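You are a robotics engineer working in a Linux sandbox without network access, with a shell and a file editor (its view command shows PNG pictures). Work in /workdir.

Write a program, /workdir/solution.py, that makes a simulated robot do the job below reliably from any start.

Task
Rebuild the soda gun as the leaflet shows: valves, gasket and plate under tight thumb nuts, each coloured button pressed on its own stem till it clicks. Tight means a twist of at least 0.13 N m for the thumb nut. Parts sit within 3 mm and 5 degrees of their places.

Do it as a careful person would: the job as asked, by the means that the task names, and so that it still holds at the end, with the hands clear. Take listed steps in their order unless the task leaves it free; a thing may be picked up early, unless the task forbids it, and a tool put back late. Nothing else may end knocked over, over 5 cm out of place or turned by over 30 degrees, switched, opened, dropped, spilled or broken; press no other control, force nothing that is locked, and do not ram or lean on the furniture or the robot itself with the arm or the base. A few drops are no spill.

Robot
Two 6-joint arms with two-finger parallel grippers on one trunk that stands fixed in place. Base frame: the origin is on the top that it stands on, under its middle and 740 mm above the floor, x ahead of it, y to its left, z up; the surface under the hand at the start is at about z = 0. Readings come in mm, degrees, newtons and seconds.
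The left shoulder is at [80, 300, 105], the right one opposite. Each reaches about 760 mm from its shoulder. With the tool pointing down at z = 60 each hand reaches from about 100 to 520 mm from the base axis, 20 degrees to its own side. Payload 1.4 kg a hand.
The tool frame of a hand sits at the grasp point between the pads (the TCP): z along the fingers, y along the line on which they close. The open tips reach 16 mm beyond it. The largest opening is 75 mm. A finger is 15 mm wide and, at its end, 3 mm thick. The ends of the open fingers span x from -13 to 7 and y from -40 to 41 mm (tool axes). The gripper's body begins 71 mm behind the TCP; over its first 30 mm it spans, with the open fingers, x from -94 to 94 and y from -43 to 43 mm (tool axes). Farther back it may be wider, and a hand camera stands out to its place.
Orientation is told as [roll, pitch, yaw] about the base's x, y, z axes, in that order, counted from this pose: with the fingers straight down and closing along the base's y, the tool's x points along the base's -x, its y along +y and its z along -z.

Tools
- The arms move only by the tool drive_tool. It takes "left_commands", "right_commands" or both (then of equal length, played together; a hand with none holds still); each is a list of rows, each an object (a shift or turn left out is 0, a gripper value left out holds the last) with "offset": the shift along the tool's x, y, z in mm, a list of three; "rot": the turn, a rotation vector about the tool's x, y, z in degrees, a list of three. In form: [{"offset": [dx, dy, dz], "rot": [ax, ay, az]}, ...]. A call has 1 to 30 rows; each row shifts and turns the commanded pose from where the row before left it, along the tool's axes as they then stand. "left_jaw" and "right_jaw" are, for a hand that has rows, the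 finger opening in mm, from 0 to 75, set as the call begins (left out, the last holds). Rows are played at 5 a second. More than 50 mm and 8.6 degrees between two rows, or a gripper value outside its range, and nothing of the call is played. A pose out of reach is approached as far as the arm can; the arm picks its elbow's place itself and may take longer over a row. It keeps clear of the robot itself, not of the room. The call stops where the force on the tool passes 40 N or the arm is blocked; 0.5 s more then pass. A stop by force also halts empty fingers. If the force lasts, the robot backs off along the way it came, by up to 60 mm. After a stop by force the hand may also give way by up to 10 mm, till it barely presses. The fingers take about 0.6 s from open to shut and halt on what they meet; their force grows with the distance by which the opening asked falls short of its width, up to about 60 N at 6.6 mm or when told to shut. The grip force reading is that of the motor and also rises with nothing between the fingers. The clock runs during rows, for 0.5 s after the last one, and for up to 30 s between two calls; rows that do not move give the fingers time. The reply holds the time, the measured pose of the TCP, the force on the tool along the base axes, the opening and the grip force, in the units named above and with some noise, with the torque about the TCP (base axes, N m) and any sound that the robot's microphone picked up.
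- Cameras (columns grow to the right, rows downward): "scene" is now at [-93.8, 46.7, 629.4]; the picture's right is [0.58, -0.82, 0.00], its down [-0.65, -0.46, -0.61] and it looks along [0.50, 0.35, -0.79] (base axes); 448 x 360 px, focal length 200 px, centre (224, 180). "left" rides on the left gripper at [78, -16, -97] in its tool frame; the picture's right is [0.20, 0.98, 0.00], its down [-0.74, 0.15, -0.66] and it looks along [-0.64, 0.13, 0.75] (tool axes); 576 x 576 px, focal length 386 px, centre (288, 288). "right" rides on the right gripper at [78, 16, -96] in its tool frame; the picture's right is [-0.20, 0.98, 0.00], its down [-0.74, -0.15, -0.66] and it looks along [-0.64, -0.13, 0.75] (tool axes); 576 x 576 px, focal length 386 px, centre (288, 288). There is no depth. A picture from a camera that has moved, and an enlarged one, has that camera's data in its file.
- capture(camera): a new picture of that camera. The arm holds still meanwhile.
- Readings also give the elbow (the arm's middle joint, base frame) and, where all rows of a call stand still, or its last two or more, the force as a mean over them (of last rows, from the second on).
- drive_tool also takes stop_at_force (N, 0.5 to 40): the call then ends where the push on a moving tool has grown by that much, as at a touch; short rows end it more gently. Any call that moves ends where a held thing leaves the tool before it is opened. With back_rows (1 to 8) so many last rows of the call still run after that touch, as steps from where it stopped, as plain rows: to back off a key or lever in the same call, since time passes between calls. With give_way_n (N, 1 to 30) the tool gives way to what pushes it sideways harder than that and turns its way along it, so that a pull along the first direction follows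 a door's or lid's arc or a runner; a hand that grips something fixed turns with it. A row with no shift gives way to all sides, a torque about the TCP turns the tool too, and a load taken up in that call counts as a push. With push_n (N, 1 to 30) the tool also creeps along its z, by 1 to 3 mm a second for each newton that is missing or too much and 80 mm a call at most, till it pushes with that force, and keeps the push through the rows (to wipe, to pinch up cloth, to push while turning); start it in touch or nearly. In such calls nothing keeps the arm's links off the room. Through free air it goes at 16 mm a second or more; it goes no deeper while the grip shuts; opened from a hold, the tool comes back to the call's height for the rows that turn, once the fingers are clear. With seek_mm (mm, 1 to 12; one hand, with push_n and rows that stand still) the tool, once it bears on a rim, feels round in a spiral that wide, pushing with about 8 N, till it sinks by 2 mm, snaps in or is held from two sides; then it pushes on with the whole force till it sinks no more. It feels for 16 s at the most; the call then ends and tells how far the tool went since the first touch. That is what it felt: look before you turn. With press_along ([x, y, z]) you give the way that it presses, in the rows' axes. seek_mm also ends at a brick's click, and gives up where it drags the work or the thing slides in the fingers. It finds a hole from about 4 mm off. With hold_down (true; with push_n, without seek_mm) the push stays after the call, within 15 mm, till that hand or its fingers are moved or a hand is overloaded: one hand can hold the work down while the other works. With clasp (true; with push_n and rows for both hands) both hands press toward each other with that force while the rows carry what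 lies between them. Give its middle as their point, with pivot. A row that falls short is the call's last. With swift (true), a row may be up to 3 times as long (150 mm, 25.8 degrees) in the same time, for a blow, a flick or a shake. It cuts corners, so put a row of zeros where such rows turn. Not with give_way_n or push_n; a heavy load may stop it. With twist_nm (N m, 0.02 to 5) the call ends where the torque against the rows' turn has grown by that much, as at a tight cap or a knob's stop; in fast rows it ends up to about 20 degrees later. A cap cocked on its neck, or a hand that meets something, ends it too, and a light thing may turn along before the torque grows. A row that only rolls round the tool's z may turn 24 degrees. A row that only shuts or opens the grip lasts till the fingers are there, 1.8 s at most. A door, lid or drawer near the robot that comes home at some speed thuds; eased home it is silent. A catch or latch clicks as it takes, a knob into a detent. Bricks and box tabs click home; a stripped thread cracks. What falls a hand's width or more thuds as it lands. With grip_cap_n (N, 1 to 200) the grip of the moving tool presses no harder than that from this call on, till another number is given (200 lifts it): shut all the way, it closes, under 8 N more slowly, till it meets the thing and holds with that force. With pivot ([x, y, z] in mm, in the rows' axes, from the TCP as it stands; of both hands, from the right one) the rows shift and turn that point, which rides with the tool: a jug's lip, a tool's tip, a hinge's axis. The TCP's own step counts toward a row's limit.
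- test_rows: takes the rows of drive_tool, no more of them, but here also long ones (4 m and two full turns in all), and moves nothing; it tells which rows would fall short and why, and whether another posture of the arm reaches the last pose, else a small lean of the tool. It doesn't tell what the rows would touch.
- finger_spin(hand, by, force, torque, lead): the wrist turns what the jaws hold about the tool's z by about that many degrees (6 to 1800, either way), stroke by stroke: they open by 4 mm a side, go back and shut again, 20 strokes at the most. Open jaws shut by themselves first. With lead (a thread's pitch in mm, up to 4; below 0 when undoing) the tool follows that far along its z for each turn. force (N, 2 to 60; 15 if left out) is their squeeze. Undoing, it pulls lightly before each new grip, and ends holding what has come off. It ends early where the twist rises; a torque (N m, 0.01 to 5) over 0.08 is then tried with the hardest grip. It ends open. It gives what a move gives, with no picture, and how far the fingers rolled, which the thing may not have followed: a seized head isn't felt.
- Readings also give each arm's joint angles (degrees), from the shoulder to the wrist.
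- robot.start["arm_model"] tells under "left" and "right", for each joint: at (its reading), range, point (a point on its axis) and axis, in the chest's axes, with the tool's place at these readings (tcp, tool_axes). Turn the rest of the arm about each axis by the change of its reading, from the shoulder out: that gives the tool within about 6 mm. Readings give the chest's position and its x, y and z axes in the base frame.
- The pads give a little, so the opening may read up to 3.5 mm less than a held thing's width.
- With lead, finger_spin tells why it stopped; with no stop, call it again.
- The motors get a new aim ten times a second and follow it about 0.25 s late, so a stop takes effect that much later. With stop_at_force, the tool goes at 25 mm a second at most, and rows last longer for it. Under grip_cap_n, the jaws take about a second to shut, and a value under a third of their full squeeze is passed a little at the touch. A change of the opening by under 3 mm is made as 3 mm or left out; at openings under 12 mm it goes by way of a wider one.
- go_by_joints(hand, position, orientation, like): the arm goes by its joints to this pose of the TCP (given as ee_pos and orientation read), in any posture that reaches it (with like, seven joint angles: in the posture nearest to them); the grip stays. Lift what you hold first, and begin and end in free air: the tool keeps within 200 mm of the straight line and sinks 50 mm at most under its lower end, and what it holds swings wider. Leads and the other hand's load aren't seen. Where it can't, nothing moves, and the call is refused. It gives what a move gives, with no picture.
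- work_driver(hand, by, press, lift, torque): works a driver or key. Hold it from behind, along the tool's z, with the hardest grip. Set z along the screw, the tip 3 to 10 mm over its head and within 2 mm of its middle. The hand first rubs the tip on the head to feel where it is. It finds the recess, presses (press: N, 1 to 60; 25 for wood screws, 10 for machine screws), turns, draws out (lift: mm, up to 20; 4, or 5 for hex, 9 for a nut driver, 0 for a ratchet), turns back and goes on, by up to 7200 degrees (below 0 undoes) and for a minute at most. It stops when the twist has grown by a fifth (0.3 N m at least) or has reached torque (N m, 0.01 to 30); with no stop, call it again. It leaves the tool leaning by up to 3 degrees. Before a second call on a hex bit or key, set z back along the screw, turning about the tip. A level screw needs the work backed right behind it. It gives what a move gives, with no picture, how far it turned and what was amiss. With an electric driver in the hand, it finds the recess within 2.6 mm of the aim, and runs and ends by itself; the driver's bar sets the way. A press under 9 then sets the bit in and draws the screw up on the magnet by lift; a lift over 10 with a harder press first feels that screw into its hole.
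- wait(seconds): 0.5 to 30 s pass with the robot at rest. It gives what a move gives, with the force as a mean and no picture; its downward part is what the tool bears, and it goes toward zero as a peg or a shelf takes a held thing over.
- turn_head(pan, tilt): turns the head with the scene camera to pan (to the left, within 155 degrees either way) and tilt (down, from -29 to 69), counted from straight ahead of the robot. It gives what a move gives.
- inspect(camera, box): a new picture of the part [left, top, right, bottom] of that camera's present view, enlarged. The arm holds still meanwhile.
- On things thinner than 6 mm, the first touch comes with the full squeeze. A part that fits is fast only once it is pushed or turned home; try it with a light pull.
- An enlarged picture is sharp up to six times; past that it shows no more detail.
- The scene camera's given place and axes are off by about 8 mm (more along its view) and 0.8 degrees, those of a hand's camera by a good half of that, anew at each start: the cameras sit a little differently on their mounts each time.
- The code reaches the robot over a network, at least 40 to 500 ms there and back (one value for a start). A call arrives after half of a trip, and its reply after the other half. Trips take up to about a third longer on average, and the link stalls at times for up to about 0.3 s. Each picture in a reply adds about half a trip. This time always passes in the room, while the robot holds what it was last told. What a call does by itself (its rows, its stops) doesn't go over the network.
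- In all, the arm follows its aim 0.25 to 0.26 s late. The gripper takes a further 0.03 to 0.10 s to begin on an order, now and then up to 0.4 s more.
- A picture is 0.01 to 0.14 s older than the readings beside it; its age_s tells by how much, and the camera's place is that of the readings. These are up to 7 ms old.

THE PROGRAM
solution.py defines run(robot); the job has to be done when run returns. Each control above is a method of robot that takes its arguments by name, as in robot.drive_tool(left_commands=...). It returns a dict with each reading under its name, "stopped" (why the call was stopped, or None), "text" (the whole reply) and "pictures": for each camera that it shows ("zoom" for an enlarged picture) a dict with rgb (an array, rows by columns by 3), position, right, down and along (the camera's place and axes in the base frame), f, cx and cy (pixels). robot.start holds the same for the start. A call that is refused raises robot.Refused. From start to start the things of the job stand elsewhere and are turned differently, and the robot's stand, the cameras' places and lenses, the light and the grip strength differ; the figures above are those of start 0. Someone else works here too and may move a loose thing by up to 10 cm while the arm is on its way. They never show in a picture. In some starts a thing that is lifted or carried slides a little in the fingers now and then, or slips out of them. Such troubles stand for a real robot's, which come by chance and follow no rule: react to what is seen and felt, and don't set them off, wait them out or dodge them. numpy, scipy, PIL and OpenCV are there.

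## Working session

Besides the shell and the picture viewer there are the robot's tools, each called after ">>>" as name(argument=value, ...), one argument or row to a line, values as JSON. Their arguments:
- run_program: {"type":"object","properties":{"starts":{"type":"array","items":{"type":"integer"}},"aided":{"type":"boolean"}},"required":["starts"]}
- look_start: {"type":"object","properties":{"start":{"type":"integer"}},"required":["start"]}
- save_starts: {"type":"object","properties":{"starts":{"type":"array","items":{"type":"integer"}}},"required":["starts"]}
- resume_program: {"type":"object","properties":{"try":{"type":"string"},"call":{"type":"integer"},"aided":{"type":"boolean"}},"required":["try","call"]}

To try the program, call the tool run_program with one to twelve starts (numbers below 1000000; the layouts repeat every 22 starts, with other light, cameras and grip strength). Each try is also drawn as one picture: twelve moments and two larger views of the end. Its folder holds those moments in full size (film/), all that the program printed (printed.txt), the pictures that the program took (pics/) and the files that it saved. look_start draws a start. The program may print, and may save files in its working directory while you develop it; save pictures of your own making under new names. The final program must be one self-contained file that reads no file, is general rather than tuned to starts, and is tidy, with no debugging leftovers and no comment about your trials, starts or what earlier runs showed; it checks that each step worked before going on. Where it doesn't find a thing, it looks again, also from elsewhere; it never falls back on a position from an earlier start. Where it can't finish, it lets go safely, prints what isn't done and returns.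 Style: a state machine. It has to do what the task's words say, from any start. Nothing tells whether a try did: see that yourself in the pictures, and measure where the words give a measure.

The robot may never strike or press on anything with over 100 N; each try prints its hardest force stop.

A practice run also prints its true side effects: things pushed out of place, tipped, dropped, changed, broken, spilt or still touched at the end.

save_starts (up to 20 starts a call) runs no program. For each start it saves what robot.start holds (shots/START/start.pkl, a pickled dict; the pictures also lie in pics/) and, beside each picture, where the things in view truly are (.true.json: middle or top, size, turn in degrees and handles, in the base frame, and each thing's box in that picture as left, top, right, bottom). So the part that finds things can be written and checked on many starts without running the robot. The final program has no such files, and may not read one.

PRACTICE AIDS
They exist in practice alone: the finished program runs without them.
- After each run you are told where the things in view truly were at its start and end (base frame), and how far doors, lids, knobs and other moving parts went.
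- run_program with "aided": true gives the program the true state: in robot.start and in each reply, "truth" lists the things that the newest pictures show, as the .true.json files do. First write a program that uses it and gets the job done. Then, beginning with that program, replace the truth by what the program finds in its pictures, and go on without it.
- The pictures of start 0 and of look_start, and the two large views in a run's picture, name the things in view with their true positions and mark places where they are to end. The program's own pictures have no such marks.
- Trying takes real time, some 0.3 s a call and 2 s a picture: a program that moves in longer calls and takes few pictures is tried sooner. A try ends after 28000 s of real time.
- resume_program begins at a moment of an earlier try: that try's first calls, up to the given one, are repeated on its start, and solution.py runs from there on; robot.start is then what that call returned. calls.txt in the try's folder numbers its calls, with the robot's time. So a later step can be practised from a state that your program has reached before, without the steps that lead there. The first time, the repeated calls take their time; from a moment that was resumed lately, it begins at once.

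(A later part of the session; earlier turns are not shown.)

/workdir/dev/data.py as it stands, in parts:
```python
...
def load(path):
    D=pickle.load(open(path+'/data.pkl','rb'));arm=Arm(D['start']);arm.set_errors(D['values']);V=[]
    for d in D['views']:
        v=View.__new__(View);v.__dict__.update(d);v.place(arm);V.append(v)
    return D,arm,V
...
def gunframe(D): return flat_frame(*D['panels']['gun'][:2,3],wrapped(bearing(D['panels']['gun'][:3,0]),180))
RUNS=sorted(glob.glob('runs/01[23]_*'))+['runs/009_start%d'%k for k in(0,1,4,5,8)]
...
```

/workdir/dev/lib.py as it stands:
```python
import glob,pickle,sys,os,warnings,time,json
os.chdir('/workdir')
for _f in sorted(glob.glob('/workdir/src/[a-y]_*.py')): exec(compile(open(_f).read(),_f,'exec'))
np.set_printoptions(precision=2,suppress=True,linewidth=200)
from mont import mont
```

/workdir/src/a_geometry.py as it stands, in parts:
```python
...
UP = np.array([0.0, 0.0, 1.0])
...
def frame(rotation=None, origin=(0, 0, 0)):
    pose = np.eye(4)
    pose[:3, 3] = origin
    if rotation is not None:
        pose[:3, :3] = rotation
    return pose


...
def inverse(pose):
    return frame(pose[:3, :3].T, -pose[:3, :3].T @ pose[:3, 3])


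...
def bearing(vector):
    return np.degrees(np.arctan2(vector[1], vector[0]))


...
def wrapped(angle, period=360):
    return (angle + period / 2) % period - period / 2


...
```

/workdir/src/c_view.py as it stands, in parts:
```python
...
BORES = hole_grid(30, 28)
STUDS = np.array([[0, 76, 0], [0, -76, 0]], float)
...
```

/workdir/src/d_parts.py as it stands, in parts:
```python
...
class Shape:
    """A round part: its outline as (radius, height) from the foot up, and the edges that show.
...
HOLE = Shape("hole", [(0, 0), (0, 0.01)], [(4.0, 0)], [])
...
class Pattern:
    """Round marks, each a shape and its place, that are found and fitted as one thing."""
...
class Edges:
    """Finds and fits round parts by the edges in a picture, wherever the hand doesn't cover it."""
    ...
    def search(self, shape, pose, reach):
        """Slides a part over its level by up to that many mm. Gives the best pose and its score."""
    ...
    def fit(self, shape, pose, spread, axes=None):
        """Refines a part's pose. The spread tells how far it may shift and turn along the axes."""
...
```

View /workdir/out/a.png

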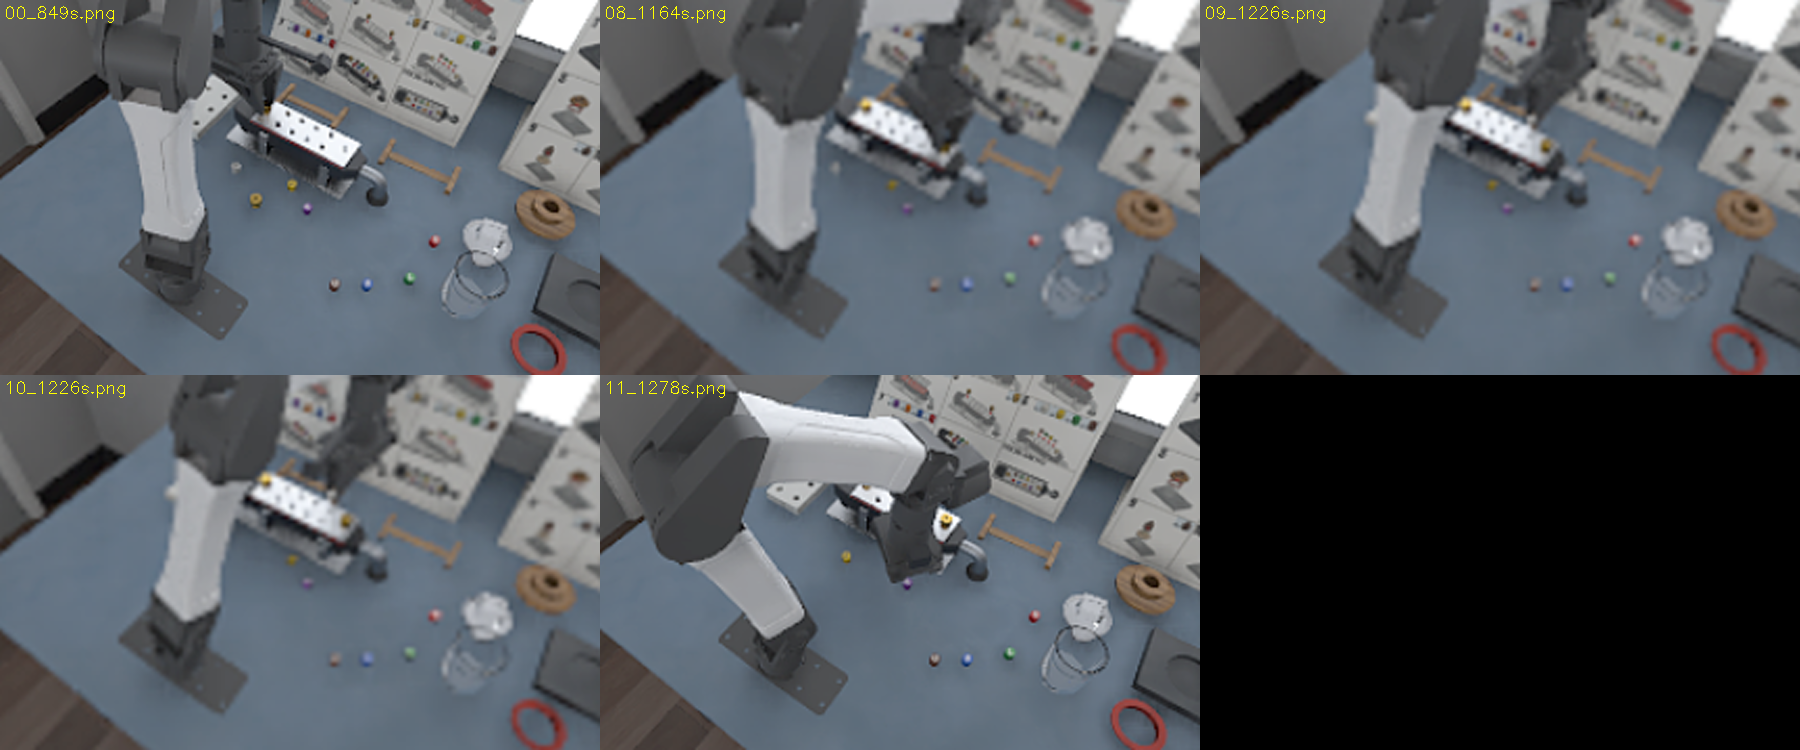

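```bash
cd /workdir; cat > dev/p3.py <<'E'
from data import *
D,arm,V=load('runs/018_start0');W={v.call:v for v in V}
for c in (272,289,291,319,326,328):
    v=W[c];E=Edges(v);p0=v.items[0][1];o=[]
    for r in (3.9,4.0,4.1,4.2,4.3,4.4,4.5,4.6):
        pat=Pattern([(replace(HOLE,circles=[(r,0)]),q) for q in BORES]);p,s=E.search(pat,p0,1.5);p,s=E.fit(pat,p,[1,1,1,1,3,1]);o.append(s)
    print(c,np.array(o))
D,arm,V=load('runs/019_start0');v=[v for v in V if v.call==365][0];E=Edges(v);G=D['panels']['gun']
for rt,ch,top in itertools.product((1.3,1.5,1.7),(1.5,2,2.5),(13.5,)):
    S=Shape('stud',[(2.5,0),(2.5,top-ch),(rt,top)],[(2.5,top-ch),(rt,top)],[(2.5,1,top-ch)],1)
    p0=G@frame(None,STUDS[0]+UP*6.5);p,s=E.search(S,p0,2);p,s=E.fit(S,p,[1,1,.1,.1,.1,.1]);print(rt,ch,(p-p0)[:3,3],'%.2f'%s)
for p in RUNS:
    D=pickle.load(open(p+'/data.pkl','rb'));G=inverse(gunframe(D));print(p[9:],*[(n[:3],*(G@D['panels'][n])[:2,3].round().astype(int).tolist(),int(wrapped(bearing((G@D['panels'][n])[:3,0]),180))) for n in('gasket','plate')])
E
OMP_NUM_THREADS=1 python3 dev/p3.py
```

```text
272 [1.14 1.18 1.2  1.21 1.22 1.22 1.23 1.23]
289 [1.14 1.16 1.17 1.15 1.1  1.18 1.19 1.19]
291 [1.15 1.16 1.14 1.14 1.18 1.2  1.2  1.21]
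319 [0.87 1.08 1.16 1.2  1.22 1.23 1.23 1.23]
326 [0.81 0.86 0.92 1.03 1.11 1.13 1.13 1.12]
328 [0.8  0.94 0.98 1.04 1.14 1.17 1.18 1.18]
1.3 1.5 [ 1.04 -0.52  0.  ] 0.70
1.3 2 [ 1.31 -0.4   0.  ] 0.63
1.3 2.5 [ 1.55 -0.29  0.  ] 0.58
1.5 1.5 [ 1.02 -0.53  0.  ] 0.75
1.5 2 [ 1.15 -0.46  0.  ] 0.66
1.5 2.5 [ 1.04 -0.51 -0.  ] 0.55
1.7 1.5 [ 1.06 -0.51 -0.  ] 0.64
1.7 2 [ 1.27 -0.41  0.  ] 0.62
1.7 2.5 [ 1.28 -0.4   0.  ] 0.43
start10 ('gas', 115, 60, 0) ('pla', 104, -148, -3)
start11 ('gas', 111, 29, 2) ('pla', 104, -190, -2)
start12 ('gas', 115, 60, 0) ('pla', 115, -150, 0)
start13 ('gas', 110, 39, 0) ('pla', 104, -195, 0)
start14 ('gas', 110, 46, 3) ('pla', 124, -198, -2)
start15 ('gas', 122, 57, -1) ('pla', 123, -197, -2)
start16 ('gas', 92, 68, 3) ('pla', 119, -144, 4)
start2 ('gas', 120, 30, 1) ('pla', 117, -191, 7)
start3 ('gas', 113, 46, 0) ('pla', 115, -150, 0)
start6 ('gas', 130, 6, 0) ('pla', 127, -189, 0)
start7 ('gas', 118, 54, -2) ('pla', 115, -150, 0)
start9 ('gas', 125, 71, 0) ('pla', 127, -150, 0)
start17 ('gas', 107, 51, 0) ('pla', 109, -146, 4)
start18 ('gas', 115, 60, 0) ('pla', 98, -155, -12)
start19 ('gas', 122, 62, 0) ('pla', 118, -192, 2)
start0 ('gas', 115, 49, 0) ('pla', 98, -180, 2)
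start1 ('gas', 106, 42, 4) ('pla', 112, -208, -1)
start4 ('gas', 115, 60, 0) ('pla', 104, -150, 1)
start5 ('gas', 93, 57, 4) ('pla', 110, -152, -5)
start8 ('gas', 115, 60, 0) ('pla', 118, -177, 4)
```

```bash
cd /workdir; ls; ls src dev; wc -l src/*; cat src/a_geometry.py src/b_arm.py
```

```text
dev
out
pics
runs
shots
solution.py
src
start0
dev:
ba1.py
ba2.py
build.sh
cal1.py
cal2.py
data.py
e1.py
e2.py
e3.py
e4.py
fing.py
harness.py
head.py
head2.py
kin.py
l.py
lib.py
mont.py
p1.py
p2.py
p3.py
sheet.py
t1.py
t10.py
t11.py
t12.py
t2.py
t3.py
t4.py
t5.py
t6.py
t7.py
t8.py
t9.py
v.py
x1.py
x2.py
x3.py
x4.py
x5.py
x6.py
x7.py
x8.py

src:
a_geometry.py
b_arm.py
c_view.py
d_parts.py
e_bench.py
f_finder.py
g_planner.py
  151 src/a_geometry.py
  264 src/b_arm.py
  245 src/c_view.py
  277 src/d_parts.py
  168 src/e_bench.py
  124 src/f_finder.py
  166 src/g_planner.py
 1395 total
"""Rebuilds the soda gun with the left arm: valves, gasket, plate, thumb nuts and buttons.

Lengths are in mm, angles in degrees and poses are 4 x 4 matrices. The arm's readings are some
millimetres and degrees off, so the program first calibrates arm and hand camera on the holes of
the gun, the gasket and the plate. All places are then told in that calibrated frame, in which
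the table is the plane z = 0.
"""
import heapq
import itertools
from dataclasses import dataclass, replace
from functools import cache, cached_property

import cv2
import numpy as np
from numpy.lib.stride_tricks import sliding_window_view
from scipy import ndimage
from scipy.optimize import least_squares
from scipy.spatial import ConvexHull
from scipy.spatial.transform import Rotation

# ---------------------------------------------------------------------------------- geometry

UP = np.array([0.0, 0.0, 1.0])
FINGERS_DOWN = np.diag([-1.0, 1.0, -1.0])


def turn(vector):
    """The rotation matrix of a rotation vector."""
    return cv2.Rodrigues(np.radians(np.array(vector, float)))[0]


def turn_of(rotation):
    """The rotation vector of a rotation matrix."""
    return Rotation.from_matrix(rotation).as_rotvec(degrees=True)


def frame(rotation=None, origin=(0, 0, 0)):
    pose = np.eye(4)
    pose[:3, 3] = origin
    if rotation is not None:
        pose[:3, :3] = rotation
    return pose


def flat_frame(x, y, yaw, z=0.0):
    return frame(turn(UP * yaw), (x, y, z))


def inverse(pose):
    return frame(pose[:3, :3].T, -pose[:3, :3].T @ pose[:3, 3])


def carried(pose, points):
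    """Points of the pose's frame, told in the frame that the pose is told in."""
    return np.asarray(points, float) @ pose[:3, :3].T + pose[:3, 3]


def shifted(pose, offset):
    return frame(pose[:3, :3], pose[:3, 3] + offset)


def turned(pose, vector, pivot):
    rotation = turn(vector)
    return frame(rotation @ pose[:3, :3], pivot + rotation @ (pose[:3, 3] - pivot))


def tool_pose(point, yaw, pitch=0.0):
    """A pose of the tool. A negative pitch swings the fingers away from the camera's side."""
    return frame(turn(UP * yaw) @ turn([0, pitch, 0]) @ FINGERS_DOWN, point)


def bearing(vector):
    return np.degrees(np.arctan2(vector[1], vector[0]))


def heading(angle):
    return np.array([np.cos(np.radians(angle)), np.sin(np.radians(angle)), 0.0])


def wrapped(angle, period=360):
    return (angle + period / 2) % period - period / 2


def length(vectors):
    return np.linalg.norm(vectors, axis=-1)


def unit(vectors):
    return vectors / (length(vectors)[..., None] + 1e-12)


def box(*spans):
    """The corners of a box with these spans along x, y and z."""
    return np.array(list(itertools.product(*spans)), float)


def loft(*sections):
    """The corners of a body with these cross sections: y, half the width, bottom and top."""
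    return np.concatenate([box((-half, half), [y], (low, high)) for y, half, low, high in sections])


class Solid:
    """A convex obstacle."""

    def __init__(self, corners):
        self.corners = corners
        self.planes = np.unique(ConvexHull(corners).equations.round(5), axis=0)
        self.low, self.high = corners.min(axis=0), corners.max(axis=0)

    def distance(self, points):
        return (points @ self.planes[:, :3].T + self.planes[:, 3]).max(axis=-1)

    def hides(self, eye, points):
        """For each point, whether the solid lies between it and the eye."""
        here, there = (np.atleast_2d(p) @ self.planes[:, :3].T + self.planes[:, 3] for p in (points, eye))
        crossing = here / (here - there + 1e-9)
        enter = np.where(here > 0, np.where(there > 0, 2, crossing), 0).max(axis=1)
        return enter < np.where((here <= 0) & (there > 0), crossing, 1).min(axis=1)


def clearance(solids, points, margins=0.0, enough=12.0):
    """The least room that the points have beyond their margins, as far as it matters."""
    margins = np.broadcast_to(margins, len(points))
    low, high = (points - margins[:, None]).T, (points + margins[:, None]).T
    lowest, highest, least = low.min(axis=1), high.max(axis=1), enough
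    for solid in solids:
        if np.all(lowest < solid.high + enough) and np.all(highest > solid.low - enough):
            near = low[2] < solid.high[2] + enough
            least = min(least, (solid.distance(points[near]) - margins[near]).min())
    return least


def in_sight(solids, eye, points):
    """For each point, whether the eye sees it past the solids."""
    points = np.atleast_2d(points)
    low, high = np.minimum(points.min(axis=0), eye), np.maximum(points.max(axis=0), eye)
    seen = np.ones(len(points), bool)
    for solid in solids:
        if (low < solid.high).all() and (high > solid.low).all():
            seen &= ~solid.hides(eye, points)
    return seen


class Trouble(Exception):
    """A step has not worked."""


class Slip(Trouble):
    """What the hand held is no longer in it."""


# --------------------------------------------------------------------------------------- arm

class Arm:
    """The left arm's kinematics, and the errors that lie between its readings and the truth."""

    JOINTS = [0, 1, 3, 4, 5, 6]
    PLAY_WIDTH = 0.12
    # Each group of errors: what to expect, and how far off that may be.
    ERRORS = {
        "mount shift": ([0, 0, 0], [4, 4, 5]),
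        "mount turn": ([0, 0, 0], [0.5, 0.5, 0.5]),
        "offset": ([0, 0, 0, 0, 0, 0], [0.01, 0.6, 0.6, 3, 2, 2]),
        "sag": ([0, 0.11, 0.24, 0.17, 0.47, 0], [0.01, 0.08, 0.1, 0.1, 0.2, 0.01]),
        "play": ([0.12, 0, 0, 0, 0.05, 0.03], [0.05, 0.02, 0.02, 0.02, 0.04, 0.04]),
        "base tilt": ([0, 0], [0.5, 0.8]),
        "base height": ([0], [10]),
    }

    def __init__(self, start):
        model = start["arm_model"]["left"]
        chest = frame(np.array(start["chest axes"]).T, start["chest position"])
        self.home = np.array(model["at"])[self.JOINTS]
        self.limits = np.array(model["range"], float)[self.JOINTS]
        self.points = carried(chest, model["point"])[self.JOINTS]
        self.axes = unit(np.array(model["axis"])[self.JOINTS] @ chest[:3, :3].T)
        self.tool = chest @ frame(turn(turn_of(np.array(model["tool_axes"]).T)), model["tcp"])
        self.foot = self.points[0] * [1, 1, 0]
        self.given_mount = inverse(read_pose(start)) @ camera_pose(start["pictures"]["left"])
        self.expected, self.spread = (
            np.concatenate([group[k] for group in self.ERRORS.values()]) for k in (0, 1))
        self.set_errors(self.expected)

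    def set_errors(self, values):
        self.values = np.array(values, float)
        ends = np.cumsum([len(group[0]) for group in self.ERRORS.values()])
        self.error = error = dict(zip(self.ERRORS, np.split(self.values, ends[:-1])))
        self.mount = shifted(turned(self.given_mount, error["mount turn"], self.given_mount[:3, 3]),
                             error["mount shift"])
        self.base = shifted(turned(frame(), [*error["base tilt"], 0], self.foot),
                            UP * error["base height"])

    def chain(self, joints):
        """The tool's pose, and a point and the axis of each joint."""
        pose, points, axes = frame(), [], []
        for point, axis, angle in zip(self.points, self.axes, joints - self.home):
            points.append(carried(pose, point))
            axes.append(pose[:3, :3] @ axis)
            rotation = turn(axis * angle)
            pose = pose @ frame(rotation, point - rotation @ point)
        return pose @ self.tool, np.array(points), np.array(axes)

    def pose(self, joints):
        return self.chain(joints)[0]

    def azimuth(self, point):
        return bearing(point - self.foot)

    def solve(self, pose):
        """The joint angles that give the pose, or None if it is too far away."""
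        azimuth = self.azimuth(carried(pose, [-44, 0, -131]))
        spin = wrapped(bearing(pose[:3, 1]) - 90 - azimuth)
        joints = np.array([-azimuth, 26, 90, 60, 90, spin])
        for _ in range(25):
            now, points, axes = self.chain(joints)
            miss = np.r_[pose[:3, 3] - now[:3, 3], turn_of(pose[:3, :3] @ now[:3, :3].T)]
            if np.abs(miss).max() < 2e-3:
                return joints
            slope = np.vstack([np.radians(np.cross(axes, now[:3, 3] - points).T), axes.T])
            step = np.linalg.solve(slope.T @ slope + 1e-3 * np.eye(6), slope.T @ miss)
            joints = joints + step * min(1, 25 / np.abs(step).max())
        return None

    def bend(self, joints, slack):
        """By how much the links stand off the motors' readings."""
        tool, points, axes = self.chain(joints)
        hand = carried(tool, [0, 0, -110])
        weights = [hand, 0.45 * points[2] + 0.25 * points[3] + 0.3 * hand,
                   (points[3] + hand) / 2, hand, hand, points[5]]
        levers = np.sum(np.cross(weights - points, -UP) * axes, axis=1) / 100
        return self.error["offset"] + self.error["sag"] * levers - self.error["play"] * slack

    def true_pose(self, joints, slack):
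        return self.base @ self.pose(joints + self.bend(joints, slack))

    def joints_for(self, pose, slack=0.0, margin=2.0):
        """The readings at which the tool truly has that pose, or None if it is out of reach."""
        links = self.solve(inverse(self.base) @ pose)
        if links is None:
            return None
        joints = links - self.bend(links - self.error["offset"], slack)
        inside = (joints > self.limits[:, 0] + margin) & (joints < self.limits[:, 1] - margin)
        return joints if inside.all() and joints[2] > 12 else None

    def leeway(self, joints):
        """About how far the hand is from where the robot would stop it short of its own arm."""
        pose, points, _ = self.chain(joints)
        skin, gaps = carried(pose, hand_points(20)[0][::12]), []
        for start, end, radius in ((points[1], points[2], 40), (self.foot, self.foot + 100 * UP, 62)):
            shares = np.clip((skin - start) @ (end - start) / length(end - start) ** 2, 0, 1)
            gaps.append(length(skin - start - np.outer(shares, end - start)).min() - radius)
        return min(gaps)

    def within_reach(self, pose):
        """The pose, with the fingers swung outward as far as the reach demands."""
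        across = np.cross(heading(self.azimuth(pose[:3, 3])), UP)
        for lean in range(0, 60, 3):
            leaning = turned(pose, across * lean, pose[:3, 3])
            if self.joints_for(leaning) is not None:
                return leaning
        raise Trouble("a place is out of reach")


def read_pose(reply):
    rotation = Rotation.from_euler("xyz", reply["left_orientation"], degrees=True).as_matrix()
    return frame(rotation @ FINGERS_DOWN, reply["left_ee_pos"])


def camera_pose(picture):
    axes = np.array([picture["right"], picture["down"], picture["along"]]).T
    return frame(turn(turn_of(axes)), picture["position"])


def row_between(start, goal):
    step = inverse(start) @ goal
    return {"offset": step[:3, 3].tolist(), "rot": turn_of(step[:3, :3]).tolist()}


class Hand:
    """Moves the left hand to true poses and takes its camera's pictures."""

    ROW_SHIFT, ROW_TURN, ROWS = 45.0, 8.0, 30
    STIFFNESS = 0.65

    def __init__(self, robot):
        self.robot = robot
        self.arm = Arm(robot.start)
        self.reply = robot.start
        self.joints = self.arm.solve(read_pose(robot.start))
        self.command = self.joints
        self.slack = np.zeros(6)

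    @property
    def pose(self):
        return self.arm.true_pose(self.joints, self.slack)

    @property
    def aim(self):
        return self.arm.true_pose(self.command, self.slack)

    @property
    def opening(self):
        return self.reply["left_opening"]

    def update(self, reading):
        joints = self.arm.solve(reading)
        self.slack = np.clip(self.slack + (joints - self.joints) / Arm.PLAY_WIDTH, -1, 1)
        self.joints = joints

    def note(self, reply, command=None):
        """Takes in a reply. Without a command, the robot is taken to aim where it stands."""
        self.reply = reply
        self.update(read_pose(reply))
        self.command = self.joints if command is None else command
        return reply

    def rows(self, path):
        """The rows that lead through these joint angles, each with the angles that it ends at."""
        rows, start = [], self.command
        for goal in path:
            for count in itertools.count(1):
                stages = np.linspace(start, goal, count + 1)
                poses = [self.arm.pose(joints) for joints in stages]
                leg = [row_between(a, b) for a, b in zip(poses, poses[1:])]
                if all(length(row["offset"]) < self.ROW_SHIFT and length(row["rot"]) < self.ROW_TURN
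                       for row in leg):
                    break
            rows += zip(leg, stages[1:])
            start = goal
        return rows

    def play(self, path, **options):
        """Drives through these joint angles. Tells whether it got to the end."""
        rows = self.rows(path)
        for first in range(0, len(rows), self.ROWS):
            batch = rows[first:first + self.ROWS]
            reply = self.robot.drive_tool(left_commands=[row for row, _ in batch], **options)
            cut = bool(reply["stopped"]) or "out of reach" in reply["text"]
            self.note(reply, None if cut or "push_n" in options else batch[-1][1])
            if cut:
                return False
        return True

    def joints_for(self, pose):
        joints = self.arm.joints_for(pose, self.slack, margin=0.3)
        if joints is None:
            raise Trouble("a place is out of reach")
        return joints

    def straight(self, start, goal, step):
        """The joint angles along a straight line."""
        shift = goal[:3, 3] - start[:3, 3]
        swing = turn_of(goal[:3, :3] @ start[:3, :3].T)
        count = int(max(1, np.ceil(length(shift) / step), np.ceil(length(swing) / 7)))
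        return [self.joints_for(shifted(turned(start, swing * part, start[:3, 3]), shift * part))
                for part in np.arange(1, count + 1) / count]

    def allows(self, path):
        """Whether the robot would drive through these joint angles without meeting itself."""
        picks = np.unique(np.linspace(0, len(path) - 1, self.ROWS).round().astype(int))
        poses = [self.arm.pose(joints) for joints in [self.command] + [path[k] for k in picks]]
        rows = [row_between(a, b) for a, b in zip(poses, poses[1:])]
        return "fall short" not in self.robot.test_rows(left_commands=rows)["text"]

    def fly(self, path, **options):
        """Drives through free air, where the arm comes to rest near the place that it aims at."""
        if not self.play(path + path[-1:], **options):
            raise Trouble("the arm was held up on its way")
        if length((self.arm.pose(self.command) - self.arm.pose(self.joints))[:3, 3]) > 4:
            self.command = self.joints

    def settle(self, goal, within=0.3):
        """Makes up for the softness and friction of the joints, in free air."""
        for _ in range(5):
            miss = (self.pose - goal)[:3, 3]
            if length(miss * [1, 1, 0.5]) < within:
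                return
            self.play([self.command + self.joints_for(goal) - self.joints] * 2)

    def nudge(self, shift, step=4.0, rest=2, **options):
        """Shifts the aim. Against a thing, the soft arm then presses by STIFFNESS for each mm."""
        path = self.straight(self.aim, shifted(self.aim, shift), step)
        return self.play(path + path[-1:] * rest, **options)

    def ease(self):
        """Takes the aim back to the hand's height, so that it no longer presses."""
        self.nudge(UP * (self.pose - self.aim)[2, 3], step=8)

    def move(self, goal, step=20.0, rest=1, **options):
        """Shifts the aim by the way from the hand to the goal. Tells whether nothing stopped it."""
        path = [joints + self.command - self.joints for joints in self.straight(self.pose, goal, step)]
        return self.play(path + path[-1:] * rest, **options)

    def jaw(self, opening, rest=3, **options):
        self.play([self.command] * rest, left_jaw=opening, **options)
        return self.opening

    def look(self, point=None, width=None):
        """A picture; given a point, an enlarged one of that many mm around it."""
        if point is None:
            picture = self.robot.capture(camera="left")["pictures"]["left"]
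        else:
            whole = self.robot.start["pictures"]["left"]
            size = whole["rgb"].shape[1::-1]
            seen = carried(inverse(self.pose @ self.arm.mount), point)
            half = np.clip(whole["f"] * width / 2 / max(seen[2], 1), min(size) / 12, min(size) / 2)
            middle = seen[:2] / max(seen[2], 1) * whole["f"] + [whole["cx"], whole["cy"]]
            middle = np.clip(middle, half, np.subtract(size, half))
            corner = np.floor(middle - half).astype(int).tolist()
            box = corner + [value + int(2 * half) for value in corner]
            picture = self.robot.inspect(camera="left", box=box)["pictures"]["zoom"]
        self.update(camera_pose(picture) @ inverse(self.arm.given_mount))
        return View(picture, self.arm, self.joints, self.slack, self.opening)
```

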